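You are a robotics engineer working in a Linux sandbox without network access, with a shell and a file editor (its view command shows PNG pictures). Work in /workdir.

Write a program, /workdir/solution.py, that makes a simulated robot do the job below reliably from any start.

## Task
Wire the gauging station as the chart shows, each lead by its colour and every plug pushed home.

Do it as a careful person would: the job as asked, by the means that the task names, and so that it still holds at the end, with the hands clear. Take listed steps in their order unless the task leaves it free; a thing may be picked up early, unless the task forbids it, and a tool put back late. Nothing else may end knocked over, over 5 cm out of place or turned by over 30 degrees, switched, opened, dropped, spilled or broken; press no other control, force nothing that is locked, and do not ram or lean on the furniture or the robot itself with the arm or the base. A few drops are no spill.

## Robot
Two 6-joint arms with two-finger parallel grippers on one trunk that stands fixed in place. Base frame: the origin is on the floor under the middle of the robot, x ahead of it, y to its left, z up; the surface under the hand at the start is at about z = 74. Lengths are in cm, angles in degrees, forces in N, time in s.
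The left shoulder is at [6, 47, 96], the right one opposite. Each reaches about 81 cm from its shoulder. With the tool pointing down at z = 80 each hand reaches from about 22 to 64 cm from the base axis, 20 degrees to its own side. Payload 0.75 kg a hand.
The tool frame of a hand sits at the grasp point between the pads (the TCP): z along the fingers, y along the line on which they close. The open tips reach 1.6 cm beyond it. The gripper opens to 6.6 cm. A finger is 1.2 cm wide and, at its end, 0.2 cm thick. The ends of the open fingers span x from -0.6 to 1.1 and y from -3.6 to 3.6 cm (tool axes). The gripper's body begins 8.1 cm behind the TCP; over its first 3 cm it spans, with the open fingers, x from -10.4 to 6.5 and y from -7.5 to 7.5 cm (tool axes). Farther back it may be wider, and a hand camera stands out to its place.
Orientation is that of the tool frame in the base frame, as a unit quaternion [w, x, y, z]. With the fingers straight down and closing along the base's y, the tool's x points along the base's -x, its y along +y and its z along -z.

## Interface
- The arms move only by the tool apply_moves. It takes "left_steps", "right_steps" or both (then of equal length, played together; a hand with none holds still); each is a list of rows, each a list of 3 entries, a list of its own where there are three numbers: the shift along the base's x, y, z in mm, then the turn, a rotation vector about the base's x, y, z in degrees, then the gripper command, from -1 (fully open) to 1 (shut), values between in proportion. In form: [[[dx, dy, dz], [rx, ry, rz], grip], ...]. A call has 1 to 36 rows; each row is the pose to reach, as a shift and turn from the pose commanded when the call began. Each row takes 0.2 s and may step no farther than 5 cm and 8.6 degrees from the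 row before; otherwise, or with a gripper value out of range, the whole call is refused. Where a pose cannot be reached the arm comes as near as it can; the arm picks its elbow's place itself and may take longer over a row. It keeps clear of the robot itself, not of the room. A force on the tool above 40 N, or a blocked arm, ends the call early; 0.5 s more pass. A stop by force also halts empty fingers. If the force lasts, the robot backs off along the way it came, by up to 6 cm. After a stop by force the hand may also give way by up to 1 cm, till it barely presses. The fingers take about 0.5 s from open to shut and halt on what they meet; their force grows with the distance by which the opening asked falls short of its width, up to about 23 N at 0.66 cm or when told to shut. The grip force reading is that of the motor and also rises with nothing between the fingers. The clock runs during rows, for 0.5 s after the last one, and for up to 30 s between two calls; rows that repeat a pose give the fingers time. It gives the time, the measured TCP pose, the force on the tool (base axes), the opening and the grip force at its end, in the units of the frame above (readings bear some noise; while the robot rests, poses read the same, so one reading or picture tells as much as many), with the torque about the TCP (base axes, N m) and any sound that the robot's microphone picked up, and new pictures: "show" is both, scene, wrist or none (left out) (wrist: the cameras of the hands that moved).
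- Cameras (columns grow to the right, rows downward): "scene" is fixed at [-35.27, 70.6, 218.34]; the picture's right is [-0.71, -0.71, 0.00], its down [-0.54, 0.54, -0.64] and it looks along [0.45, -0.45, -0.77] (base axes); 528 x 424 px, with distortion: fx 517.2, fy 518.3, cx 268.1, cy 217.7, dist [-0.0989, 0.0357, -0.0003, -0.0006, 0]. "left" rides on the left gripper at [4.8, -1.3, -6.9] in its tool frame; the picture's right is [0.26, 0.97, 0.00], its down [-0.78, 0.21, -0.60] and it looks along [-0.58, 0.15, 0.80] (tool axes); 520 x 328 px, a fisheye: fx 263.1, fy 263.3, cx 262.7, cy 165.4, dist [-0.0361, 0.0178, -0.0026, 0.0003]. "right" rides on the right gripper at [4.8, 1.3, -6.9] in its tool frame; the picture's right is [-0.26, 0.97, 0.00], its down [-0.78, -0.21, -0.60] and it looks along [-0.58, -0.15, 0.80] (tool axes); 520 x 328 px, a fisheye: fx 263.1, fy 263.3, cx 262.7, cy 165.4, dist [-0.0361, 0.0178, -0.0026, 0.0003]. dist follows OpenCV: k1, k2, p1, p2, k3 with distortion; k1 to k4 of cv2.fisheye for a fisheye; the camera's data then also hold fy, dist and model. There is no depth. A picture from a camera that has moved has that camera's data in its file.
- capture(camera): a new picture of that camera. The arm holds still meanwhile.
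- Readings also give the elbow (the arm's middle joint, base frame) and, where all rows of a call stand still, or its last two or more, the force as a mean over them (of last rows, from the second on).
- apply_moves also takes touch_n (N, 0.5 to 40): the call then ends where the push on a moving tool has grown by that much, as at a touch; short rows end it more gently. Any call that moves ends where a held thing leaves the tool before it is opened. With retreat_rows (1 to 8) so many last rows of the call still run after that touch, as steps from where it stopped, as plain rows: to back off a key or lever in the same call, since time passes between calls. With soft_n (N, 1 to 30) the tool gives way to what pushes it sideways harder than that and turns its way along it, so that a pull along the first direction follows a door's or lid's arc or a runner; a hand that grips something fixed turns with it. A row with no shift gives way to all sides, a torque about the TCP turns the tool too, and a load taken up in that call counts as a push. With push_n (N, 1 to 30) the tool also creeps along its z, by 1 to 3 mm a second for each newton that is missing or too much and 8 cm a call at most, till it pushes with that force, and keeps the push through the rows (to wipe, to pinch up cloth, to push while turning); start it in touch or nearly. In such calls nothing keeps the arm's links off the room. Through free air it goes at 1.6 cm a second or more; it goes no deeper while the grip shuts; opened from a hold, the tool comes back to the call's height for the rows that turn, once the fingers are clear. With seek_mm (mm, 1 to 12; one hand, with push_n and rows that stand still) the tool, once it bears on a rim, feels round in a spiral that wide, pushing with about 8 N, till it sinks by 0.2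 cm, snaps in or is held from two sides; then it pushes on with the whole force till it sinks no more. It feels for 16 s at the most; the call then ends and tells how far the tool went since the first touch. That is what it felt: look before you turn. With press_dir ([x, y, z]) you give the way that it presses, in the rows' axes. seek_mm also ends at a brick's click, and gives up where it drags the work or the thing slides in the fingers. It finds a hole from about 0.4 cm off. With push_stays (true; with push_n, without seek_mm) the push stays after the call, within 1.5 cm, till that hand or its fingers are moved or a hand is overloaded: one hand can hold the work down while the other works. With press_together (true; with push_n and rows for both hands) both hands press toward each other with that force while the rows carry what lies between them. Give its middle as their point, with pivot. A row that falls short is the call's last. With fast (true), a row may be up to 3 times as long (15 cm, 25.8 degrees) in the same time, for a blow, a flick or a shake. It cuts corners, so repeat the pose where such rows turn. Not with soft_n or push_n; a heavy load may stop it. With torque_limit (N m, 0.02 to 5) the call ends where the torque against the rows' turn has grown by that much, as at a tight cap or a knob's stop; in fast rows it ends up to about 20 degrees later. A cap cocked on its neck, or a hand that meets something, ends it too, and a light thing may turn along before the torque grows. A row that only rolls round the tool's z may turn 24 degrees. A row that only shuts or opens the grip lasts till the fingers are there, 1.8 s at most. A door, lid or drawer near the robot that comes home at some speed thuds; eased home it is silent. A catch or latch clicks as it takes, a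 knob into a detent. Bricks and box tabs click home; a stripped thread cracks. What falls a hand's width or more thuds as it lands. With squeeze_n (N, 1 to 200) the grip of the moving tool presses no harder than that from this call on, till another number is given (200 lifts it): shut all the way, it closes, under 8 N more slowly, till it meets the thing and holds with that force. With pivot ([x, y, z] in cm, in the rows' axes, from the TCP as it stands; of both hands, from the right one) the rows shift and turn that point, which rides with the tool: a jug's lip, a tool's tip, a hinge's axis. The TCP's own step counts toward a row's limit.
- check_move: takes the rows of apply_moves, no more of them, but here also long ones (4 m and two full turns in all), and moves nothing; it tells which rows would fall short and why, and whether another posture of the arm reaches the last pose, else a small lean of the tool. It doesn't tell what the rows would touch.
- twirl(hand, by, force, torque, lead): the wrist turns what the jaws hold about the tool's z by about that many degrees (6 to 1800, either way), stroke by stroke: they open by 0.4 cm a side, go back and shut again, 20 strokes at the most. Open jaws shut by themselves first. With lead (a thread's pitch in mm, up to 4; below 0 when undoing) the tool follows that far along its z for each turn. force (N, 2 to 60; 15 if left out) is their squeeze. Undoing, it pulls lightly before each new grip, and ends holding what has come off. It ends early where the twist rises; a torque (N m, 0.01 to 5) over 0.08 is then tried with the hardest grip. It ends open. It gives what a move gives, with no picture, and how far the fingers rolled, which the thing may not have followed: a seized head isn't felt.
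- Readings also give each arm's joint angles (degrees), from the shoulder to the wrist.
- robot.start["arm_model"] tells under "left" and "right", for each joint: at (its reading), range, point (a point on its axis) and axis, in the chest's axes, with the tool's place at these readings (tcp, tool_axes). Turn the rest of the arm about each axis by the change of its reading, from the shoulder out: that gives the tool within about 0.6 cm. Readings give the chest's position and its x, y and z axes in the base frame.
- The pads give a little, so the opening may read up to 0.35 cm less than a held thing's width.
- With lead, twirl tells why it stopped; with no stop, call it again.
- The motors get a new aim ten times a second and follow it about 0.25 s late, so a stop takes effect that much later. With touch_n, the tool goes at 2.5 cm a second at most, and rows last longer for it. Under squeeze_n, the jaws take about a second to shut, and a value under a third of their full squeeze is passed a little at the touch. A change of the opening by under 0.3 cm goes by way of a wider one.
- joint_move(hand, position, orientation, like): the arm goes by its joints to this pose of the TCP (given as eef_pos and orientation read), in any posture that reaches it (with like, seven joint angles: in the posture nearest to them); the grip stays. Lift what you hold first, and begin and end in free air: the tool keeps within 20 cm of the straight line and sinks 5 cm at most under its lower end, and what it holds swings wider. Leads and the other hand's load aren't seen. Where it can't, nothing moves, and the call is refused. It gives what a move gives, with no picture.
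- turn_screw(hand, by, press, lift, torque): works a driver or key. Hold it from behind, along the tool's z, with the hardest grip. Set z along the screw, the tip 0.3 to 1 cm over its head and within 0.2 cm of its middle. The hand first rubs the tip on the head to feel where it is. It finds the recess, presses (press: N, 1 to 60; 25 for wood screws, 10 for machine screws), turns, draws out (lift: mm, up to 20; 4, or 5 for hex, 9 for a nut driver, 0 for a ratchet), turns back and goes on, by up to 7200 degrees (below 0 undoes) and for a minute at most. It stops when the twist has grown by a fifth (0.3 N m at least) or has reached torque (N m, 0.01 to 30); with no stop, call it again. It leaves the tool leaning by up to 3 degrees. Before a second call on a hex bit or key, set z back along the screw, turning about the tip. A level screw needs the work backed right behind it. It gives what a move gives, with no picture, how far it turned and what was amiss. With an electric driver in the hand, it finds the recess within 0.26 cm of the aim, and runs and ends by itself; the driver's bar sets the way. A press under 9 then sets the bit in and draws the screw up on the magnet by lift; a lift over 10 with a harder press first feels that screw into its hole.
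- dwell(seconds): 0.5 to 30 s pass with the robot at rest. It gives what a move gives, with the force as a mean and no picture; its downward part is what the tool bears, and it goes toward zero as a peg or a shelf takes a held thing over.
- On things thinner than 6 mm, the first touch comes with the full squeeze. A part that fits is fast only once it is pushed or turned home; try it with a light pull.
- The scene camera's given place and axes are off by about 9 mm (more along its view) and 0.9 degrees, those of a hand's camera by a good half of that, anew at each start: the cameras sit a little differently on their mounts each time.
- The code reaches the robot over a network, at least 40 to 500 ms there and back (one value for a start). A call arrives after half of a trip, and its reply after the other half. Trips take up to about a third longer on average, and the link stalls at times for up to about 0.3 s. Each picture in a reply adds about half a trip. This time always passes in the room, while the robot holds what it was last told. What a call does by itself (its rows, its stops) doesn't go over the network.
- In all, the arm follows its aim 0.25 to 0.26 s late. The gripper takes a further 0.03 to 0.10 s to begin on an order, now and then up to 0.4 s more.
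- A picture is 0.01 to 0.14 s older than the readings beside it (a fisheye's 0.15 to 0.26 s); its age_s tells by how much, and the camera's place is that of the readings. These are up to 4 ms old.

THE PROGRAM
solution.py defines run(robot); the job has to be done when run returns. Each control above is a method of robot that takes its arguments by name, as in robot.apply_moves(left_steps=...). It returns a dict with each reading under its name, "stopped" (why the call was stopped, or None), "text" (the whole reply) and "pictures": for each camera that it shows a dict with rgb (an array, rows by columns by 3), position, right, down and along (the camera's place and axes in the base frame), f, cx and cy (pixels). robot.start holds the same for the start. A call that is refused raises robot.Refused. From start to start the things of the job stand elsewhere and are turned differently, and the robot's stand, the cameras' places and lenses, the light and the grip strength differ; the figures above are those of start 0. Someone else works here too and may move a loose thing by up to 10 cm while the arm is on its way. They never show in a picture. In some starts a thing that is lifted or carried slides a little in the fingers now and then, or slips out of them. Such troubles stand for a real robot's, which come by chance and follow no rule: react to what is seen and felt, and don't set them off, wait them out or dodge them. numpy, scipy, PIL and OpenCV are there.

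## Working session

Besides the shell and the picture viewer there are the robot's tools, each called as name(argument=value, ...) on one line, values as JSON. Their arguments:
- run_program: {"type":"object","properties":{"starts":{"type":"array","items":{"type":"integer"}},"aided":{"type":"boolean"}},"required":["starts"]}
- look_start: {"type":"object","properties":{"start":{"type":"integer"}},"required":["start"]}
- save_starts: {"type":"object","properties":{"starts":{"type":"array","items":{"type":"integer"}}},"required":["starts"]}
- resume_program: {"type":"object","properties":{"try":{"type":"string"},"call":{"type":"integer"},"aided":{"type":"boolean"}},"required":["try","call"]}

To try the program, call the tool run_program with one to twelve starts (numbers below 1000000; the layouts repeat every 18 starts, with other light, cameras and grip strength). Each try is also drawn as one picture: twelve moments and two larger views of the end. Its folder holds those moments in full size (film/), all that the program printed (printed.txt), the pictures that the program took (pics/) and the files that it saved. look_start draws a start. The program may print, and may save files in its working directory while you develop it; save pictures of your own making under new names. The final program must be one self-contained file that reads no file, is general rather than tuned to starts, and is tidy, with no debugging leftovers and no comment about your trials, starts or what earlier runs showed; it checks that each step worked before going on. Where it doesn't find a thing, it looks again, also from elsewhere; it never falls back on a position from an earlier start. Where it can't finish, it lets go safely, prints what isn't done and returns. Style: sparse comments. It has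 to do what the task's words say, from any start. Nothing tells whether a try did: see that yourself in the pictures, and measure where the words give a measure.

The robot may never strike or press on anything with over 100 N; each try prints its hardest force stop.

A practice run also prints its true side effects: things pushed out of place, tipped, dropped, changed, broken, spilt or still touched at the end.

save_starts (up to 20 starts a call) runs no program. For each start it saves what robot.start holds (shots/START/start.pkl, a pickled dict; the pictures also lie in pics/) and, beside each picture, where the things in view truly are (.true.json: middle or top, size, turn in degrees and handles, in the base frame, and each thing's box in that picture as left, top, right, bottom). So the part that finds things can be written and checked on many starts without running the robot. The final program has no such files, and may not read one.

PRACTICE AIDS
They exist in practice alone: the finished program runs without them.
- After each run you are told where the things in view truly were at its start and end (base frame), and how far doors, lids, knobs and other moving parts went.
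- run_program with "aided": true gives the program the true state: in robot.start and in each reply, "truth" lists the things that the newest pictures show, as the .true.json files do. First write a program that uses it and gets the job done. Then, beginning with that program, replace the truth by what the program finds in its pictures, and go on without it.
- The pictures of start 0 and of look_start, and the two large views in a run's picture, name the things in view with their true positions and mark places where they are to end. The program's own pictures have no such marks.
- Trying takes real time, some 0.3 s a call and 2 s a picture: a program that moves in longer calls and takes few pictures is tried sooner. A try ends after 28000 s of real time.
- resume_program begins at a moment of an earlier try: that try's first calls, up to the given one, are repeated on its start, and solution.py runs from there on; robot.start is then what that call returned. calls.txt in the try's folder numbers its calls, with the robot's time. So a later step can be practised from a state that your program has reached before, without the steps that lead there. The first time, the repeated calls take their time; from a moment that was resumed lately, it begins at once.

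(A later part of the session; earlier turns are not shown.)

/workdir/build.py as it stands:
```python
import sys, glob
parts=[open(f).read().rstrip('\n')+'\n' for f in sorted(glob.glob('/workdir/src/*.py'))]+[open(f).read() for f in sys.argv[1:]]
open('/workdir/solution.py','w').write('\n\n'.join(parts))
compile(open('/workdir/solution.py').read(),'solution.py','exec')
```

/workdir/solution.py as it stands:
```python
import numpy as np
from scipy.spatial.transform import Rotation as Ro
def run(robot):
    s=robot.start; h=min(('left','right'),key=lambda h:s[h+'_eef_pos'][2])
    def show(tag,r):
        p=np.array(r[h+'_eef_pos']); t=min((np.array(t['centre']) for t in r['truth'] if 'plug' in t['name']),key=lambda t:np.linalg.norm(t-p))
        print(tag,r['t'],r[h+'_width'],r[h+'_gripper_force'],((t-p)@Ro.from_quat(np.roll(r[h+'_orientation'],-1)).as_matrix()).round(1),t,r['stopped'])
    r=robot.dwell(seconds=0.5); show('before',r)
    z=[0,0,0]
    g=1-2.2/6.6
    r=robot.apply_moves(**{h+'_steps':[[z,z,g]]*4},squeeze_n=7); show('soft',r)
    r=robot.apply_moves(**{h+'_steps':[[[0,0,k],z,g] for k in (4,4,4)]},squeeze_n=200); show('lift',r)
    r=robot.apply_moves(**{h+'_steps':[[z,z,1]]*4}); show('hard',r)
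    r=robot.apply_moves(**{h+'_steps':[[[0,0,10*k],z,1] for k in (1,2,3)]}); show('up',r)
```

```bash
cd /workdir && cat src/j_plan.py src/j_sequence.py; cat dev/hook3.py; cat dev/dg.sh
```

```text
# Choosing a grip. Slack is 0 while planning and 1 once a plan is under way.

PAD = np.array([0.3, 0.0, 1.2])
HOME = -1.0
CARRY_HEIGHT, TRAVEL_HEIGHT = BENCH + 7.3, BENCH + 16.5
OPENING = 2.7


@functools.lru_cache(None)
def hand_points(width):
    """Points over the gripper and the wrist, in the tool's frame."""
    blade = np.concatenate([np.linspace(BLADE[a], BLADE[b], 7) for a, b in ((1, 6), (0, 7), (0, 3), (5, 6), (6, 7))])
    rail = grid(np.linspace(-3, 3, 5), np.linspace(-7.6, 7.6, 13), (-7.2, -8.7, -10.2))
    bracket = grid(np.linspace(-11.2, -4, 6), np.linspace(-2.6, 2.6, 4), (-9.3, -13.5))
    camera = grid((4.5, 6.8), np.linspace(-3.4, 3.4, 5), (-6.3, -8.5, -11))
    wrist = np.concatenate([circle(z, 4.5, 12)[:, ::-1] for z in (-12, -15, -18, -21, -24)])
    return np.concatenate([*both_fingers(np.r_[blade, KNUCKLE, FINGER_BASE], width), rail, bracket, camera, wrist])


def room_at(station, pos, frame, width):
    points = pos + hand_points(width) @ frame.T
    return station.clearance(points[station.distance(points) < 7]).min(initial=2.5)


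def pose_cost(arm, station, poses, width, slack):
    """How awkward these tool poses are; infinite where one is out of reach or too near a box."""
    strain = max(arm.strain(*pose) for pose in poses)
    room = min(room_at(station, *pose, width) for pose in poses) if strain < 1 + 0.12 * slack else 0
    return 2 * strain ** 2 + 2 * max(1.3 - room, 0) ** 2 if room > 0.45 - 0.3 * slack else np.inf


class Grip:
    """A way to take a plug: the tool is turned from it by skew, leans back by pitch and sideways by roll."""

    def __init__(self, hand, pitch, roll, skew=0, shift=-0.3):
        self.hand, self.pitch, self.roll, self.skew, self.shift = hand, pitch, roll, skew, shift
        self.askew = abs((skew + 90) % 180 - 90)
        self.opening, self.tip_height = OPENING + self.askew / 40, 0.35 - abs(roll) / 140

    def pose(self, plug, raised=0.0):
        yaw = heading(plug.axis) + self.skew
        frame = tool_frame(yaw, self.pitch, self.roll)
        up = -tool_frame(yaw, 0, self.roll)[:, 2]
        lowest = ((grid((-0.2, 0.78), (-0.9, 0.9), (1.6,)) - PAD) @ frame[2]).min()
        rise = (self.tip_height - BODY_HALF[2] - lowest) / up[2]
        return plug.pos + self.shift * plug.axis + (rise + raised) * up - frame @ PAD, frame

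    def hover(self, plug):
        pos, frame = self.pose(plug, 2.0)
        return pos - 2.6 * frame[:, 2], frame

    def held(self, plug):
        """The plug as it should lie in the shut fingers, in the tool's frame."""
        pos, frame = self.pose(plug)
        lying = tool_frame(180 * (self.skew > 90), self.pitch).T
        return Plug(plug.colour, (plug.pos - pos) @ frame * [1, 0, 1], lying)

    def cost(self, arm, station, plug, slack=0):
        poses = [self.pose(plug), self.pose(plug, 2.0), self.hover(plug)]
        return (0.6 * (self.roll / 20) ** 2 + (self.askew / 25) ** 2 + self.shift ** 2
                + pose_cost(arm, station, poses, self.opening, slack))


def holding(held, pos, frame):
    """The tool's pose that puts a held plug at this pose."""
    tool = frame @ held.frame.T
    return pos - tool @ held.pos, tool


def facing(held, socket_pose, roll, gap, aside=(0, 0)):
    """The tool's pose that leaves this gap between a held plug's pin and a socket."""
    pos, frame = socket_pose
    return holding(held, pos + frame @ np.r_[-PIN_TIP - gap, aside], frame @ turn(np.radians(roll) * X))


def best_insertion(arm, station, held, socket, slack=0):
    """The cost and the roll about the pin of the easiest way into a socket."""
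    def cost(roll):
        poses = [facing(held, station.socket(socket), roll, gap) for gap in (HOME, 4)]
        if arm.strain(*facing(held, station.socket(socket), roll, HOME - 0.8)) > 1 + 0.12 * slack:
            return np.inf
        return 0.5 * (roll / 20) ** 2 + pose_cost(arm, station, poses, OPENING, slack)

    return min((cost(roll), roll) for roll in range(-24, 25, 6))


def short_turn(arm, first, second):
    """Whether the wrist can go from one pose to another by the smaller turn."""
    poses = [(first[0] + s * (second[0] - first[0]), turn(s * turn_of(second[1] @ first[1].T)) @ first[1])
             for s in np.linspace(0, 1, 5)]
    return np.abs(np.diff([joints_for(arm.hand, *pose)[5] for pose in poses])).max() < np.pi


def cheapest(options):
    cost, choice = min(options, key=lambda option: option[0], default=(np.inf, None))
    return (cost, choice) if np.isfinite(cost) else (np.inf, None)


def direct_grip(arms, station, plug, socket):
    """The cost and the grip of the easiest way to bring a plug straight into a socket."""
    options = []
    for (hand, arm), pitch in itertools.product(arms.items(), (20, 24, 28, 32)):
        grips = [Grip(hand, pitch, roll) for roll in range(-28, 29, 7)]
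        cost, grip = cheapest((grip.cost(arm, station, plug), grip) for grip in grips)
        if grip:
            held = grip.held(plug)
            more, roll = best_insertion(arm, station, held, socket)
            if short_turn(arm, grip.pose(plug), facing(held, station.socket(socket), roll, 4)):
                options.append((cost + more + 0.5 * ((pitch - 27) / 8) ** 2, grip))
    return cheapest(options)


def any_grip(arms, station, plug):
    """The easiest grip that lifts a plug at all."""
    for shift in (-0.3, -0.9):
        grips = [Grip(hand, pitch, roll, skew + behind, shift) for hand in arms for pitch in (12, 26, 40)
                 for roll in range(-28, 29, 14) for skew in range(-40, 41, 20) for behind in (0, 180)]
        grip = cheapest((grip.cost(arms[grip.hand], station, plug), grip) for grip in grips)[1]
        if grip:
            return grip
    return None


def cord_grip(arms, station, spot, goal):
    """The cost and the grip of the easiest way to take a cord from one spot of the bench to another."""
    options = []
    for (hand, arm), pitch, roll, behind in itertools.product(arms.items(), (5, 20, 35), (-14, 0, 14), (0, 180)):
        grip = Grip(hand, pitch, roll, behind, 0)
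        grip.opening, grip.tip_height = 2.0, grip.tip_height - 0.35
        if short_turn(arm, grip.pose(spot), grip.pose(goal)):
            options.append((grip.cost(arm, station, spot) + grip.cost(arm, station, goal), grip))
    return cheapest(options)


def resting_pose(arms, station, arm, held, socket, least_swing):
    """The tool's pose that lays a held plug down where it is easy to take again."""
    plug, goal = held.carried(*arm.pose), station.socket(socket)[0]
    ties = [seat.target[0] for seat in station.seated.values() if seat.held.colour == held.colour]
    spots = []
    for distance, aside, swing in grid((9, 12, 15, 18), (0, 4, 8), (0, -30, 30, -60, 60, -90, 90)):
        y = plug.pos[1] + np.copysign(aside, goal[1] - plug.pos[1])
        spot = Plug(plug.colour, station.in_front(distance, y, LYING + 0.15, 0, 0)[0],
                    about_z(np.radians(heading(plug.axis) + swing)))
        pose = holding(held, spot.pos, spot.frame)
        stretch = sum(np.linalg.norm(spot.pos - tie) > max(np.linalg.norm(plug.pos - tie), np.linalg.norm(goal - tie) + 5)
                      for tie in ties)
        effort = ((swing / 50) ** 2 + (np.linalg.norm((spot.pos - plug.pos)[:2]) / 8) ** 2 + 3 * (spot.pos[0] < 31)
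                  + 20 * (stretch + (abs(swing) < least_swing)) + 5 * (not short_turn(arm, arm.pose, pose)))
        spots.append((effort + pose_cost(arm, station, [pose], OPENING, 0), spot, pose))
    options = []
    for effort, spot, pose in sorted(spots, key=lambda entry: entry[0]):
        if effort >= cheapest(options)[0]:
            break
        options.append((effort + min(direct_grip(arms, station, spot, socket)[0], 8), pose))
    return cheapest(options)[1]
# Leads and their order. Places are on the station's bench axes; wired lists the leads that are finished.

SLACK = 14.0


def dragged(place, anchor, reach):
    """Where a plug ends up when its lead is drawn to an anchor."""
    return anchor + unit(place - anchor) * min(np.linalg.norm(place - anchor), reach)


def crowds(other, plug):
    """Whether another plug lies where the fingers would come down."""
    points = (other.pos + np.outer((-1, 0, 1), other.axis) - plug.pos) @ plug.frame
    return bool((np.abs(points[:, :2]) < (1.8, 2.7)).all(axis=1).any())


class Lead:
    def __init__(self, colour, sockets, station):
        self.colour, self.station = colour, station
        self.goals = {socket: station.place(station.socket(socket)[0])[1] for socket in sockets}
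        self.middle, self.half = np.mean(list(self.goals.values())), np.ptp(list(self.goals.values())) / 2
        self.tries, self.tugs, self.tugged = dict.fromkeys(sockets, 0), 0, []
        self.ends, self.neighbours = {}, {}

    @property
    def open(self):
        return sorted(set(self.goals) - set(self.station.seated), key=self.goals.get)

    def outward(self, socket):
        return np.sign(self.goals[socket] - self.middle)

    def assign(self, plugs):
        """Takes the likeliest plugs as the loose ends: the left one for the left socket."""
        ends = []
        for plug in sorted(plugs, key=lambda p: -p.merit):
            if plug.colour == self.colour and all(np.linalg.norm(plug.pos - p.pos) > 2 for p in ends):
                ends.append(plug)
        ends, sockets = sorted(ends[:len(self.open)], key=lambda p: p.pos[1]), self.open
        if len(ends) == 1 and self.station.place(ends[0].shifted(15).pos)[1] > self.middle:
            sockets.reverse()
        self.ends = dict(zip(sockets, ends))
        self.neighbours = {socket: {p.colour for p in plugs if p.colour != self.colour and crowds(p, end)}
                           for socket, end in self.ends.items()}

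    def cover(self, place):
        """How much this lead, once finished, is in the way of a plug that lies there."""
        angles, offset = np.linspace(0, np.pi, 30), place - [0, self.middle]
        loop = np.c_[3 + 11 * np.sin(angles), self.half * np.cos(angles)]
        return (1.5 * ramp(-np.linalg.norm(loop - offset, axis=1).min(), -5, -2)
                + 0.4 * (np.linalg.norm(offset / [14, self.half]) < 1)
                + 4 * ramp(-place[0], -8, -5.5) * ramp(-abs(abs(offset[1]) - self.half), -5, -3))

    def winding(self, place, socket, wired):
        """How likely it is that a plug carried from there to its socket hooks this lead round a finished one."""
        way = self.outward(socket)
        nearest = [way * lead.middle - lead.half for lead in wired]
        return ramp(-place[0], -19, -14) * sum(ramp(way * place[1] - edge, -2, 1)
                                               for edge in nearest if edge > way * self.goals[socket])

    def trouble(self, place, socket, wired):
        carried_back = max(self.outward(socket) * (place[1] - self.goals[socket]), 0)
        return (2 * ramp(-place[0], -5.5, -2.5) + sum(lead.cover(place) for lead in wired)
                + 0.08 * carried_back + 8 * self.winding(place, socket, wired))

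    def option(self, socket, wired):
        """The cost of going on with this end, and its detour past the socket that draws the other end clear."""
        place, goal = self.station.place(self.ends[socket].pos), self.goals[socket]
        cost = (self.trouble(place, socket, wired) + 0.7 * self.tries[socket]
                + 4 * len(self.neighbours[socket] - {lead.colour for lead in wired}))
        if len(self.open) == 1:
            return cost, np.zeros(2)
        other, way, length = next(s for s in self.open if s != socket), self.outward(socket), 2 * self.half + SLACK
        tail = self.station.place(self.ends[other].pos) if other in self.ends else place - [0, way * length]
        reach = max(length, np.linalg.norm(tail - place)) - 7

        def later(detour):
            end = dragged(dragged(tail, detour + [12, goal], reach), np.array([8, goal]), reach)
            # A slack lead springs straight and shoves its free end toward the bench's edge.
            sprung = end[0] + 0.7 * (reach - np.linalg.norm(end - [8, goal]))
            return 0.02 * np.abs(detour).sum() + self.trouble(end, other, wired) + 8 * ramp(sprung - BENCH_DEPTH, -8, 0)

        return cheapest((cost + later(detour), detour) for detour in grid((0, 6, 12), way * np.arange(0, 13, 3)))

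    def tug(self, spot, wired):
        """The cost of swinging an end onto the free bench by a spot of its cord, and where that spot is to go."""
        place, axes = self.station.place(spot.pos), self.station.bench_axes
        socket = min(self.open, key=lambda s: abs(self.goals[s] - place[1]))
        way = self.outward(socket)
        tie = np.array([4, self.middle - way * self.half])
        radius = np.linalg.norm(place - tie)
        gap = np.linalg.norm(self.ends[socket].pos - spot.pos) if socket in self.ends else 60 - radius
        cost = (0.25 * gap + self.trouble(place, socket, wired) - self.tries[socket]
                + sum(np.linalg.norm(spot.pos - pos) < 2 for pos in self.tugged))
        shorter = radius - np.clip(way * (place[1] - self.goals[socket]) + 7, 0, 7)
        goal = tie + [10, way * np.sqrt(max(shorter ** 2 - 100, 0))]
        ahead = axes @ spot.axis * np.sign(axes @ spot.axis @ (place - tie))
        swing = np.clip(way * np.arctan2(ahead[0], way * ahead[1]), -1.2, 1.2)
        moved = Plug(self.colour, spot.pos + (goal - place) @ axes, about_z(-swing) @ spot.frame)
        return cost if gap > 4.5 and (radius > 12 or len(self.open) == 2) else np.inf, moved


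def in_order(leads, wired):
    """A half-done lead first, then the order with the least trouble, nearer leads first; unseen ones last."""
    distance = {lead: min(lead.station.distance(plug.pos) for plug in lead.ends.values()) for lead in leads if lead.ends}

    @functools.lru_cache(None)
    def cost(lead, before):
        return (min(lead.option(socket, [*wired, *before])[0] for socket in lead.ends)
                + 0.25 * sum(distance[other] > distance[lead] for other in before))

    order = min(itertools.permutations(distance), key=lambda o: sum(cost(o[k], frozenset(o[:k])) for k in range(len(o))))
    return sorted([*order, *(lead for lead in leads if not lead.ends)], key=lambda lead: len(lead.open))
import pickle, time, traceback
np.set_printoptions(precision=2, suppress=True, linewidth=200)
LOG = []; EV = []
class Spy:
    def __init__(s, robot): s.r, s.start, s.Refused = robot, robot.start, robot.Refused; s.n = 0; s.last = robot.start; Spy.me = s
    def __getattr__(s, name):
        def call(**kw):
            r = getattr(s.r, name)(**kw); s.n += 1
            r2 = dict(r); r = dict(r); r.pop('truth', None)
            LOG.append((name, kw, r2)); s.last = r2
            if r.get('stopped'): note('STOP', r['stopped'][:110])
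            if 'out of reach' in r['text']: note('REACH')
            for h in re.findall(r'^heard: (.*)', r['text'], re.MULTILINE): note('heard', h)
            return r
        return call
def note(*a): EV.append(f'{Spy.me.n:3d} ' + ' '.join(f'{x:.2f}' if isinstance(x, (float, np.floating)) else str(x) for x in a))
def wrap(cls, name, after=None, before=None):
    f = getattr(cls, name)
    def g(self, *a, **k):
        if before: before(self, *a, **k)
        r = f(self, *a, **k)
        if after: after(self, r, *a, **k)
        return r
    setattr(cls, name, g)
def true_near(colour, est):
    T = [t for t in Spy.me.last.get('truth', []) if t['name'] == colour + ' plug']
    t = min(T, key=lambda t: np.linalg.norm(t['centre'] - est), default=None)
    return t and (t['centre'], t['tilt'])
def stepping(j, l, s, g, d):
    p = l.ends[s]; note('STEP', p.colour, s[1], np.append(j.station.place(p.pos), p.pos[2]), round(heading(p.axis)), f'm{p.merit:.1f}', g.hand, g.pitch, g.roll, g.skew, 'try', l.tries[s], 'detour', d)
def instrument():
    wrap(Job, 'tug', lambda j, r, l, v: note(' tugend', r), lambda j, l, v: note('TUG', l.colour, [j.station.place(p.pos).round() for p in l.ends.values()]))
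    wrap(Hand, 'tug', lambda h, r, s, g, goal: note(' tugged', h.station.place(s.pos).round(), h.station.place(goal.pos).round(), h.name[0], g.pitch, g.roll, 'w', h.arm.width))
    wrap(Job, '__init__', lambda j, r, b, st, w: pickle.dump((st.boxes, {h: (a.offsets, a.mount) for h, a in b.arms.items()}), open('cal.pkl', 'wb')))
    wrap(Job, 'step', before=stepping)
    wrap(Job, 'overview', lambda j, r, st, c: note(' overview', STANDS.index(st), ' '.join(f'{p.colour[0]}{p.merit:.1f}' for p in r[1])))
    wrap(Job, 'closer_look', lambda j, r, v, p: note(' hover', *((r.pos - p.pos, round(heading(r.axis) - heading(p.axis)), r.score, r.merit) if r else ('NOT SEEN',))))
    wrap(Hand, 'land', lambda h, r, p, g, c: note(' land', 'ok' if r else 'FAILED', h.arm.pose[0] - g.pose(p)[0], 'cross', c))
    wrap(Hand, 'take', lambda h, r, p, g: note(' take', 'ok' if r else 'FAILED', 'w', h.arm.width, 'tip', g.tip_height))
    def mh(h, v): h.was = h.held
    wrap(Hand, 'measure_held', lambda h, r, v: note(' held', 'ok' if r else 'FAILED', (h.held.pos - h.was.pos) @ h.was.frame, np.degrees(turn_of(h.was.frame.T @ h.held.frame)).round(), h.held.score), mh)
    wrap(Hand, 'line_up', lambda h, r, s: note(' ring', *((r.target[0] - h.station.socket(s)[0], 'roll', r.roll) if r else ('NO SEAT',))))
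    def pushing(b, hand, stops, force):
        if len(stops) == 2: note(' front', Hand.now.pin(Hand.seat))
    def entering(h, s, a): Hand.now, Hand.seat = h, s
    wrap(Body, 'push', before=pushing)
    wrap(Hand, 'enter', lambda h, r, s, a: note(' enter', 'ok' if r else 'FAILED', h.pin(s), a), entering)
    wrap(Hand, 'push', lambda h, r, s, far, f: note(' push', f, h.pin(s), true_near(h.held.colour, s.target[0])))
    wrap(Hand, 'push_home', lambda h, r, s: note(' pushed', 'ok' if r else 'FAILED', h.pin(s), true_near(h.held.colour, s.target[0])))
    wrap(Hand, 'lay_aside', before=lambda h, s, w=0: note(' ASIDE'))
    wrap(Hand, 'is_snared', lambda h, r: r and note(' SNARED'))
    wrap(Hand, 'put_down', lambda h, r: note(' DOWN', h.arm.pose[0]))
    wrap(Hand, 'press_again', lambda h, r, s: note(' again', s.held.colour, r, h.arm.width, h.body.latched, true_near(s.held.colour, s.target[0])), lambda h, s: note('PRESS'))
RESUME = None
def resumed(body, start):
    d, call = RESUME; boxes, cal = pickle.load(open(d + '/cal.pkl', 'rb')); st = Station(boxes)
    for h, a in body.arms.items(): a.offsets, a.mount = cal[h]; a.mount_fits = [0] * 9
    W = {'red': [(FIXTURE, 'A'), (AMPLIFIER, '2')], 'yellow': [(FIXTURE, 'B'), (AMPLIFIER, '3')], 'blue': [(FIXTURE, 'C'), (AMPLIFIER, '1')], 'green': [(AMPLIFIER, 'KEY'), (HAND_KEY, 'KEY')], 'white': [(AMPLIFIER, 'PRINT'), (PRINTER, 'DATA')]}
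    for l in open(d + '/events.txt'):
        if l[:3].strip().isdigit() and int(l.split()[0]) <= call:
            if ' STEP ' in l: c, hand, pi = re.search(r'STEP (\w+) .* m\S+ (\w+) (\S+) ', l).groups()
            if ' pushed ok' in l:
                y = float(re.findall(r'\(\[(.*?)\]', l)[0].split(',')[1]); s = min(W[c], key=lambda s: abs(st.socket(s)[0][1] - y))
                held = Grip(hand, int(pi), 0).held(Plug(c, np.array([30, 0, LYING]), np.eye(3)))
                st.seated[s] = Seat(hand, held, st.socket(s), best_insertion(body.arms[hand], st, held, s, 1)[1])
    body.latched = len(st.seated)
    return st, W
real_run = run
def run(robot):
    global survey
    if RESUME:
        survey = resumed; robot.start['pictures'] = {h: robot.capture(camera=h)['pictures'][h] for h in HANDS}
    robot = Spy(robot); instrument(); t0 = time.process_time()
    try: real_run(robot)
    except Exception: print(traceback.format_exc()[-500:]); note(traceback.format_exc())
    note('END', 't', Spy.me.last.get('t'), 'cpu', time.process_time() - t0)
    open('events.txt', 'w').write('\n'.join(EV) + '\n')
    pickle.dump((robot.start, LOG), open('log.pkl', 'wb'))
#!/bin/bash
python3 dev/ev.py -q "$@" | sed 's/ take w1\.[34][0-9]\b//' | sed -E 's/ ok(0\.9|1\.0|1\.1)\[[0-9.]+,(8[789]|9[012])\]//' | grep -E '^==|\) [lr][0-9]+/[-0-9/]+.*[ ^]|PRESS|TUG'
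```

```bash
cd /workdir && python3 build.py && wc solution.py && python3 -m pyflakes solution.py 2>&1 | head; grep -n "print\|open(\|pickle" solution.py | head -20
```

```text
 1839 11205 90245 solution.py
python3.13: No module named pyflakes
867:    """How well the print over a ring reads as each socket's label."""
1328:    def open(self):
1832:        print(f'Not done, no lead is plugged in: {trouble}')
1838:        print(f'Not done ({trouble}): {left or "the last check"}')
```

run_program(starts=[414,415,416,417,418,419,420,421,422])

```text
start 414: the program ran to its end; ended at 817 s after 415 calls; force stops 0; side effects: none; picture: runs/039_start414/film.png
truly, at the start (base frame, cm): red lead middle [36.6, 6.6, 74.3]; red plug middle [34.9, 29.0, 74.7], turned -98.0 degrees; red plug middle [38.2, -15.8, 74.7], turned 7.0 degrees; yellow lead middle [41.8, -1.1, 74.5]; yellow plug middle [32.3, 18.8, 74.8], turned 127.0 degrees; yellow plug middle [47.9, -22.6, 74.7], turned -61.0 degrees; blue lead middle [29.8, 7.1, 74.3]; blue plug middle [30.7, 23.5, 74.7], turned 69.0 degrees; blue plug middle [29.0, -9.4, 74.7], turned -77.0 degrees; green lead middle [43.0, -9.5, 74.4]; green plug middle [47.7, 6.1, 74.7], turned -177.0 degrees; green plug middle [34.4, -23.3, 74.8], turned -134.0 degrees; white lead middle [38.4, -17.6, 74.3]; white plug middle [34.3, 2.2, 74.8], turned 111.0 degrees; white plug middle [38.5, -38.0, 74.7], turned 128.0 degrees
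truly, at the end (base frame, cm): red lead middle [41.3, 13.3, 75.9]; red plug middle [50.1, 28.5, 78.0], turned -90.0 degrees; red plug middle [50.1, -1.6, 78.0], turned -92.0 degrees; yellow lead middle [41.2, 7.3, 75.8]; yellow plug middle [50.1, 22.5, 78.0], turned -90.0 degrees; yellow plug middle [50.1, -7.0, 78.0], turned -75.0 degrees; blue lead middle [41.5, 9.8, 76.7]; blue plug middle [50.1, 16.5, 78.0], turned -91.0 degrees; blue plug middle [50.1, 3.8, 78.0], turned 92.0 degrees; green lead middle [42.1, -21.3, 76.7]; green plug middle [50.1, -12.4, 78.0], turned 96.0 degrees; green plug middle [50.1, -29.5, 77.9], turned 99.0 degrees; white lead middle [41.4, -29.8, 76.2]; white plug middle [50.1, -17.8, 78.0], turned -88.0 degrees; white plug middle [50.1, -42.5, 78.0], turned -90.0 degrees

start 415: the program ran to its end; ended at 655 s after 360 calls; force stops 0; side effects: none; picture: runs/039_start415/film.png
truly, at the start (base frame, cm): red lead middle [47.6, -5.8, 74.3]; red plug middle [48.6, 16.6, 74.7], turned -84.0 degrees; red plug middle [46.7, -28.3, 74.7], turned 89.0 degrees; yellow lead middle [43.6, 8.0, 74.3]; yellow plug middle [41.6, 30.4, 74.7], turned -94.0 degrees; yellow plug middle [44.6, -14.5, 74.7], turned 88.0 degrees; blue lead middle [36.0, -5.4, 74.5]; blue plug middle [31.5, 10.4, 74.7], turned -9.0 degrees; blue plug middle [39.9, -21.5, 74.8], turned -80.0 degrees; green lead middle [36.8, -16.1, 74.3]; green plug middle [36.4, 0.2, 74.7], turned 115.0 degrees; green plug middle [35.7, -32.5, 74.7], turned 68.0 degrees; white lead middle [42.5, -18.7, 74.3]; white plug middle [47.1, 1.3, 74.7], turned -145.0 degrees; white plug middle [38.2, -38.7, 74.7], turned 67.0 degrees
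truly, at the end (base frame, cm): red lead middle [41.3, 12.9, 75.8]; red plug middle [50.1, 28.5, 78.0], turned -100.0 degrees; red plug middle [50.1, -1.5, 78.0], turned 89.0 degrees; yellow lead middle [40.9, 7.4, 76.2]; yellow plug middle [50.1, 22.5, 78.0], turned -90.0 degrees; yellow plug middle [50.1, -7.0, 78.0], turned -93.0 degrees; blue lead middle [41.7, 9.7, 76.2]; blue plug middle [50.1, 16.5, 78.0], turned -100.0 degrees; blue plug middle [50.1, 3.8, 78.0], turned 99.0 degrees; green lead middle [42.2, -21.4, 76.5]; green plug middle [50.1, -12.4, 78.0], turned -87.0 degrees; green plug middle [50.1, -29.5, 78.0], turned 90.0 degrees; white lead middle [41.1, -30.4, 76.4]; white plug middle [50.1, -17.8, 78.0], turned -104.0 degrees; white plug middle [50.1, -42.5, 78.0], turned 89.0 degrees

start 416: the program ran to its end; ended at 648 s after 350 calls; force stops 0; side effects: none; picture: runs/039_start416/film.png
truly, at the start (base frame, cm): red lead middle [41.2, -6.0, 74.3]; red plug middle [39.3, 16.3, 74.7], turned 138.0 degrees; red plug middle [43.1, -28.4, 74.8], turned -85.0 degrees; yellow lead middle [48.0, 1.0, 74.3]; yellow plug middle [48.8, 23.5, 74.7], turned -145.0 degrees; yellow plug middle [47.1, -21.4, 74.7], turned 49.0 degrees; blue lead middle [31.0, 8.9, 74.3]; blue plug middle [30.4, 25.4, 74.7], turned 104.0 degrees; blue plug middle [31.5, -7.6, 74.7], turned -70.0 degrees; green lead middle [36.0, -26.0, 74.3]; green plug middle [35.2, -9.6, 74.7], turned 107.0 degrees; green plug middle [36.8, -42.5, 74.7], turned -58.0 degrees; white lead middle [43.7, -18.1, 74.3]; white plug middle [47.0, 2.1, 74.7], turned -138.0 degrees; white plug middle [40.3, -38.3, 74.7], turned 80.0 degrees
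truly, at the end (base frame, cm): red lead middle [41.3, 13.2, 75.9]; red plug middle [50.1, 28.5, 78.0], turned -90.0 degrees; red plug middle [50.1, -1.5, 78.0], turned 89.0 degrees; yellow lead middle [41.1, 7.5, 75.7]; yellow plug middle [50.1, 22.5, 78.0], turned -91.0 degrees; yellow plug middle [50.1, -7.0, 78.0], turned -90.0 degrees; blue lead middle [41.5, 9.7, 76.6]; blue plug middle [50.1, 16.5, 78.0], turned -93.0 degrees; blue plug middle [50.1, 3.8, 78.0], turned 95.0 degrees; green lead middle [42.2, -21.3, 76.5]; green plug middle [50.1, -12.4, 78.0], turned -112.0 degrees; green plug middle [50.1, -29.5, 78.0], turned 91.0 degrees; white lead middle [41.1, -30.5, 76.4]; white plug middle [50.1, -17.8, 78.0], turned 92.0 degrees; white plug middle [50.1, -42.5, 78.0], turned 90.0 degrees

start 417: the program ran to its end; ended at 705 s after 338 calls; force stops 0; side effects: none; picture: runs/039_start417/film.png
truly, at the start (base frame, cm): red lead middle [45.0, 2.7, 74.3]; red plug middle [45.9, 25.2, 74.7], turned -78.0 degrees; red plug middle [44.2, -19.7, 74.7], turned 53.0 degrees; yellow lead middle [52.1, 4.2, 74.3]; yellow plug middle [53.0, 26.7, 74.7], turned -146.0 degrees; yellow plug middle [51.2, -18.2, 74.7], turned 48.0 degrees; blue lead middle [34.2, -4.1, 74.3]; blue plug middle [34.9, 12.3, 74.7], turned 100.0 degrees; blue plug middle [33.5, -20.6, 74.7], turned -74.0 degrees; green lead middle [37.4, -20.6, 74.3]; green plug middle [39.8, -4.3, 74.7], turned 96.0 degrees; green plug middle [35.1, -36.9, 74.7], turned -69.0 degrees; white lead middle [48.8, -24.5, 74.3]; white plug middle [45.5, -4.3, 74.7], turned -158.0 degrees; white plug middle [52.0, -44.7, 74.7], turned 52.0 degrees
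truly, at the end (base frame, cm): red lead middle [46.3, 8.2, 75.8]; red plug middle [55.1, 23.5, 78.0], turned -90.0 degrees; red plug middle [55.1, -6.6, 78.0], turned -91.0 degrees; yellow lead middle [46.3, 2.1, 75.8]; yellow plug middle [55.1, 17.5, 78.0], turned -91.0 degrees; yellow plug middle [55.1, -12.0, 78.0], turned -100.0 degrees; blue lead middle [46.5, 4.9, 76.6]; blue plug middle [55.1, 11.5, 78.0], turned 94.0 degrees; blue plug middle [55.0, -1.1, 78.0], turned 89.0 degrees; green lead middle [47.1, -26.3, 76.9]; green plug middle [55.1, -17.4, 78.0], turned -151.0 degrees; green plug middle [55.1, -34.5, 78.0], turned 89.0 degrees; white lead middle [46.2, -35.4, 75.9]; white plug middle [55.1, -22.8, 78.0], turned 90.0 degrees; white plug middle [55.1, -47.5, 78.0], turned -89.0 degrees

start 418: the program ran to its end; ended at 774 s after 380 calls; force stops 0; side effects: none; picture: runs/039_start418/film.png
truly, at the start (base frame, cm): red lead middle [44.3, -1.9, 74.3]; red plug middle [39.5, 20.1, 74.7], turned -54.0 degrees; red plug middle [47.3, -24.1, 74.7], turned 83.0 degrees; yellow lead middle [47.0, 3.6, 74.3]; yellow plug middle [44.2, 25.9, 74.7], turned -136.0 degrees; yellow plug middle [49.4, -18.7, 74.7], turned 61.0 degrees; blue lead middle [41.8, 2.3, 74.5]; blue plug middle [51.7, 15.1, 74.8], turned 40.0 degrees; blue plug middle [36.2, -12.9, 74.7], turned -164.0 degrees; green lead middle [41.2, -9.9, 74.4]; green plug middle [39.5, 6.5, 74.8], turned 96.0 degrees; green plug middle [43.1, -26.2, 74.7], turned -53.0 degrees; white lead middle [50.6, -20.9, 74.3]; white plug middle [51.2, -0.4, 74.7], turned -102.0 degrees; white plug middle [49.3, -41.4, 74.7], turned 141.0 degrees
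truly, at the end (base frame, cm): red lead middle [46.5, 12.7, 75.9]; red plug middle [55.1, 28.5, 78.0], turned -91.0 degrees; red plug middle [55.1, -1.7, 78.0], turned -89.0 degrees; yellow lead middle [46.2, 7.5, 75.7]; yellow plug middle [55.1, 22.5, 78.0], turned -92.0 degrees; yellow plug middle [55.1, -7.0, 78.0], turned -92.0 degrees; blue lead middle [46.7, 9.5, 76.3]; blue plug middle [55.1, 16.5, 78.0], turned -113.0 degrees; blue plug middle [55.1, 3.8, 78.0], turned 91.0 degrees; green lead middle [47.2, -20.5, 76.9]; green plug middle [55.1, -12.4, 78.0], turned -90.0 degrees; green plug middle [55.1, -29.5, 78.0], turned 90.0 degrees; white lead middle [46.3, -30.5, 76.0]; white plug middle [55.1, -17.8, 78.0], turned 81.0 degrees; white plug middle [55.1, -42.5, 78.0], turned 87.0 degrees

start 419: the program ran to its end; ended at 776 s after 338 calls; force stops 0; side effects: none; picture: runs/039_start419/film.png
truly, at the start (base frame, cm): red lead middle [36.5, -7.3, 74.3]; red plug middle [32.1, 14.8, 74.7], turned -66.0 degrees; red plug middle [40.9, -29.3, 74.7], turned 121.0 degrees; yellow lead middle [41.7, 3.0, 74.3]; yellow plug middle [41.5, 25.4, 74.7], turned -143.0 degrees; yellow plug middle [42.0, -19.5, 74.7], turned 51.0 degrees; blue lead middle [23.4, -0.3, 74.3]; blue plug middle [24.6, 16.1, 74.7], turned 98.0 degrees; blue plug middle [22.2, -16.8, 74.7], turned -76.0 degrees; green lead middle [31.8, -9.6, 74.3]; green plug middle [30.2, 6.9, 74.7], turned 110.0 degrees; green plug middle [33.4, -25.9, 74.7], turned -55.0 degrees; white lead middle [39.7, -15.8, 74.3]; white plug middle [36.1, 4.4, 74.7], turned -122.0 degrees; white plug middle [43.2, -35.9, 74.7], turned 81.0 degrees; wiring chart middle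 [74.5, -7.9, 92.3], turned -84.0 degrees
truly, at the end (base frame, cm): red lead middle [36.3, 13.3, 75.8]; red plug middle [45.1, 28.5, 78.0], turned -90.0 degrees; red plug middle [45.1, -1.6, 78.0], turned 89.0 degrees; yellow lead middle [36.3, 7.2, 75.7]; yellow plug middle [45.1, 22.5, 78.0], turned -90.0 degrees; yellow plug middle [45.1, -7.0, 78.0], turned 123.0 degrees; blue lead middle [36.5, 9.8, 76.7]; blue plug middle [45.1, 16.5, 78.0], turned -90.0 degrees; blue plug middle [45.1, 3.8, 78.0], turned -144.0 degrees; green lead middle [37.2, -21.3, 76.5]; green plug middle [45.1, -12.4, 78.0], turned 146.0 degrees; green plug middle [45.1, -29.5, 78.0], turned 91.0 degrees; white lead middle [36.1, -30.4, 76.2]; white plug middle [45.1, -17.8, 78.0], turned -140.0 degrees; white plug middle [45.1, -42.5, 78.0], turned 90.0 degrees

start 420: the program ran to its end; ended at 806 s after 375 calls; force stops 0; side effects: none; picture: runs/039_start420/film.png
truly, at the start (base frame, cm): red lead middle [32.8, -8.8, 74.3]; red plug middle [37.9, 12.9, 74.7], turned 27.0 degrees; red plug middle [28.4, -30.6, 74.7], turned -31.0 degrees; yellow lead middle [42.7, 7.4, 74.3]; yellow plug middle [39.7, 29.6, 74.7], turned 133.0 degrees; yellow plug middle [45.9, -14.9, 74.7], turned -61.0 degrees; blue lead middle [33.4, -3.9, 74.5]; blue plug middle [33.6, 12.5, 74.7], turned -71.0 degrees; blue plug middle [35.9, -20.2, 74.7], turned -66.0 degrees; green lead middle [39.4, -24.0, 74.3]; green plug middle [35.7, -8.0, 74.7], turned -123.0 degrees; green plug middle [44.5, -39.7, 74.7], turned 101.0 degrees; white lead middle [40.7, -6.3, 74.3]; white plug middle [43.9, 14.0, 74.7], turned -122.0 degrees; white plug middle [38.4, -26.6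, 74.7], turned 20.0 degrees
truly, at the end (base frame, cm): red lead middle [41.3, 13.3, 76.0]; red plug middle [50.1, 28.5, 78.0], turned -91.0 degrees; red plug middle [50.1, -1.6, 78.0], turned 91.0 degrees; yellow lead middle [41.0, 7.6, 75.8]; yellow plug middle [50.1, 22.5, 78.0], turned -95.0 degrees; yellow plug middle [50.1, -7.0, 78.0], turned -94.0 degrees; blue lead middle [41.5, 9.7, 76.8]; blue plug middle [50.1, 16.5, 78.0], turned -99.0 degrees; blue plug middle [50.1, 3.8, 78.0], turned 97.0 degrees; green lead middle [42.3, -21.4, 76.4]; green plug middle [50.1, -12.4, 78.0], turned 92.0 degrees; green plug middle [50.1, -29.5, 78.0], turned 91.0 degrees; white lead middle [41.1, -30.0, 76.1]; white plug middle [50.1, -17.8, 78.0], turned 94.0 degrees; white plug middle [50.1, -42.5, 78.0], turned 90.0 degrees

start 421: the program ran to its end; ended at 726 s after 345 calls; force stops 0; side effects: none; picture: runs/039_start421/film.png
truly, at the start (base frame, cm): red lead middle [35.8, -2.6, 74.3]; red plug middle [33.4, 19.7, 74.7], turned -84.0 degrees; red plug middle [38.5, -24.9, 74.7], turned -68.0 degrees; yellow lead middle [45.4, -13.2, 74.3]; yellow plug middle [45.6, 9.3, 74.7], turned -144.0 degrees; yellow plug middle [45.2, -35.6, 74.7], turned 49.0 degrees; blue lead middle [32.9, -3.3, 74.3]; blue plug middle [35.6, 13.0, 74.7], turned 87.0 degrees; blue plug middle [30.6, -19.6, 74.7], turned 79.0 degrees; green lead middle [36.2, -18.1, 74.5]; green plug middle [36.4, -1.7, 75.0], turned -1.0 degrees; green plug middle [37.9, -34.5, 74.7], turned 21.0 degrees; white lead middle [42.5, -19.8, 74.3]; white plug middle [43.4, 0.6, 74.7], turned -170.0 degrees; white plug middle [41.5, -40.3, 74.7], turned 40.0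 degrees
truly, at the end (base frame, cm): red lead middle [42.3, 4.2, 76.1]; red plug middle [50.1, 18.5, 78.0], turned -104.0 degrees; red plug middle [50.1, -11.6, 78.0], turned 103.0 degrees; yellow lead middle [41.2, -2.1, 75.7]; yellow plug middle [50.1, 12.5, 78.0], turned 168.0 degrees; yellow plug middle [50.1, -17.0, 78.0], turned -103.0 degrees; blue lead middle [43.5, -2.0, 76.6]; blue plug middle [50.1, 6.5, 78.0], turned 94.0 degrees; blue plug middle [50.1, -6.2, 78.0], turned -89.0 degrees; green lead middle [42.1, -31.3, 76.7]; green plug middle [50.1, -22.4, 78.0], turned 98.0 degrees; green plug middle [50.1, -39.5, 78.0], turned 90.0 degrees; white lead middle [41.3, -40.4, 75.8]; white plug middle [50.1, -27.8, 78.0], turned 95.0 degrees; white plug middle [50.1, -52.5, 78.0], turned -89.0 degrees

start 422: the program ran to its end; ended at 631 s after 330 calls; force stops 1, the hardest at 40 N; side effects: none; picture: runs/039_start422/film.png
truly, at the start (base frame, cm): red lead middle [40.8, -2.4, 74.3]; red plug middle [40.2, 20.0, 74.7], turned -74.0 degrees; red plug middle [41.4, -24.9, 74.7], turned 56.0 degrees; yellow lead middle [53.1, -1.7, 74.3]; yellow plug middle [52.9, 20.8, 74.7], turned -98.0 degrees; yellow plug middle [53.4, -24.1, 74.7], turned 81.0 degrees; blue lead middle [36.5, -3.5, 74.3]; blue plug middle [37.7, 12.9, 74.7], turned 98.0 degrees; blue plug middle [35.4, -19.9, 74.7], turned -76.0 degrees; green lead middle [49.5, -22.6, 74.3]; green plug middle [44.7, -6.8, 74.7], turned -73.0 degrees; green plug middle [54.3, -38.4, 74.7], turned 107.0 degrees; white lead middle [51.6, -7.8, 74.5]; white plug middle [55.3, 12.4, 74.8], turned 78.0 degrees; white plug middle [49.0, -28.2, 74.8], turned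 -97.0 degrees; wiring chart middle [80.3, -9.1, 92.3], turned -94.0 degrees
truly, at the end (base frame, cm): red lead middle [46.3, 13.2, 75.9]; red plug middle [55.1, 28.5, 78.0], turned -90.0 degrees; red plug middle [55.1, -1.6, 78.0], turned -90.0 degrees; yellow lead middle [46.2, 7.8, 75.8]; yellow plug middle [55.1, 22.5, 78.0], turned -72.0 degrees; yellow plug middle [55.1, -7.0, 78.0], turned -88.0 degrees; blue lead middle [46.5, 9.7, 76.6]; blue plug middle [55.1, 16.5, 78.0], turned -126.0 degrees; blue plug middle [55.1, 3.8, 78.0], turned 91.0 degrees; green lead middle [47.2, -21.1, 76.3]; green plug middle [55.1, -12.4, 78.0], turned 107.0 degrees; green plug middle [55.1, -29.5, 78.0], turned 90.0 degrees; white lead middle [46.4, -29.3, 76.1]; white plug middle [55.1, -17.8, 78.0], turned -90.0 degrees; white plug middle [55.1, -42.5, 78.0], turned 90.0 degrees
```

View /workdir/runs/039_start421/film.png

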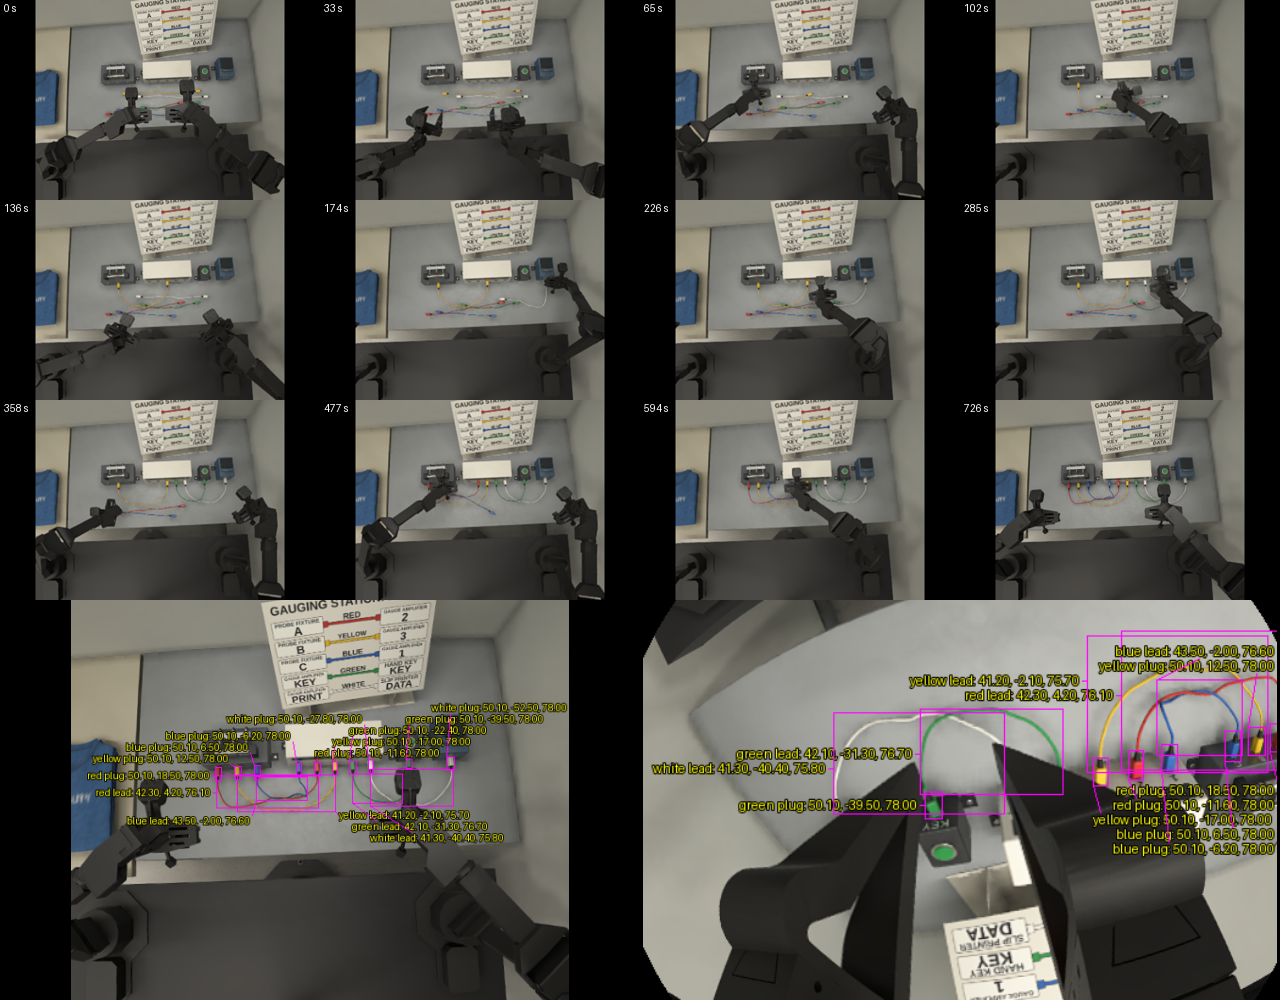

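```bash
cd /workdir && cp -r src src_039 && cp solution.py dev/solution_039.py && for d in runs/039_*; do echo $d $(wc -c < $d/printed.txt); done; ls runs/039_start421
```

```text
runs/039_start414 0
runs/039_start415 0
runs/039_start416 0
runs/039_start417 0
runs/039_start418 0
runs/039_start419 0
runs/039_start420 0
runs/039_start421 0
runs/039_start422 0
calls.txt
film
film.png
pics
printed.txt
solution.py
```

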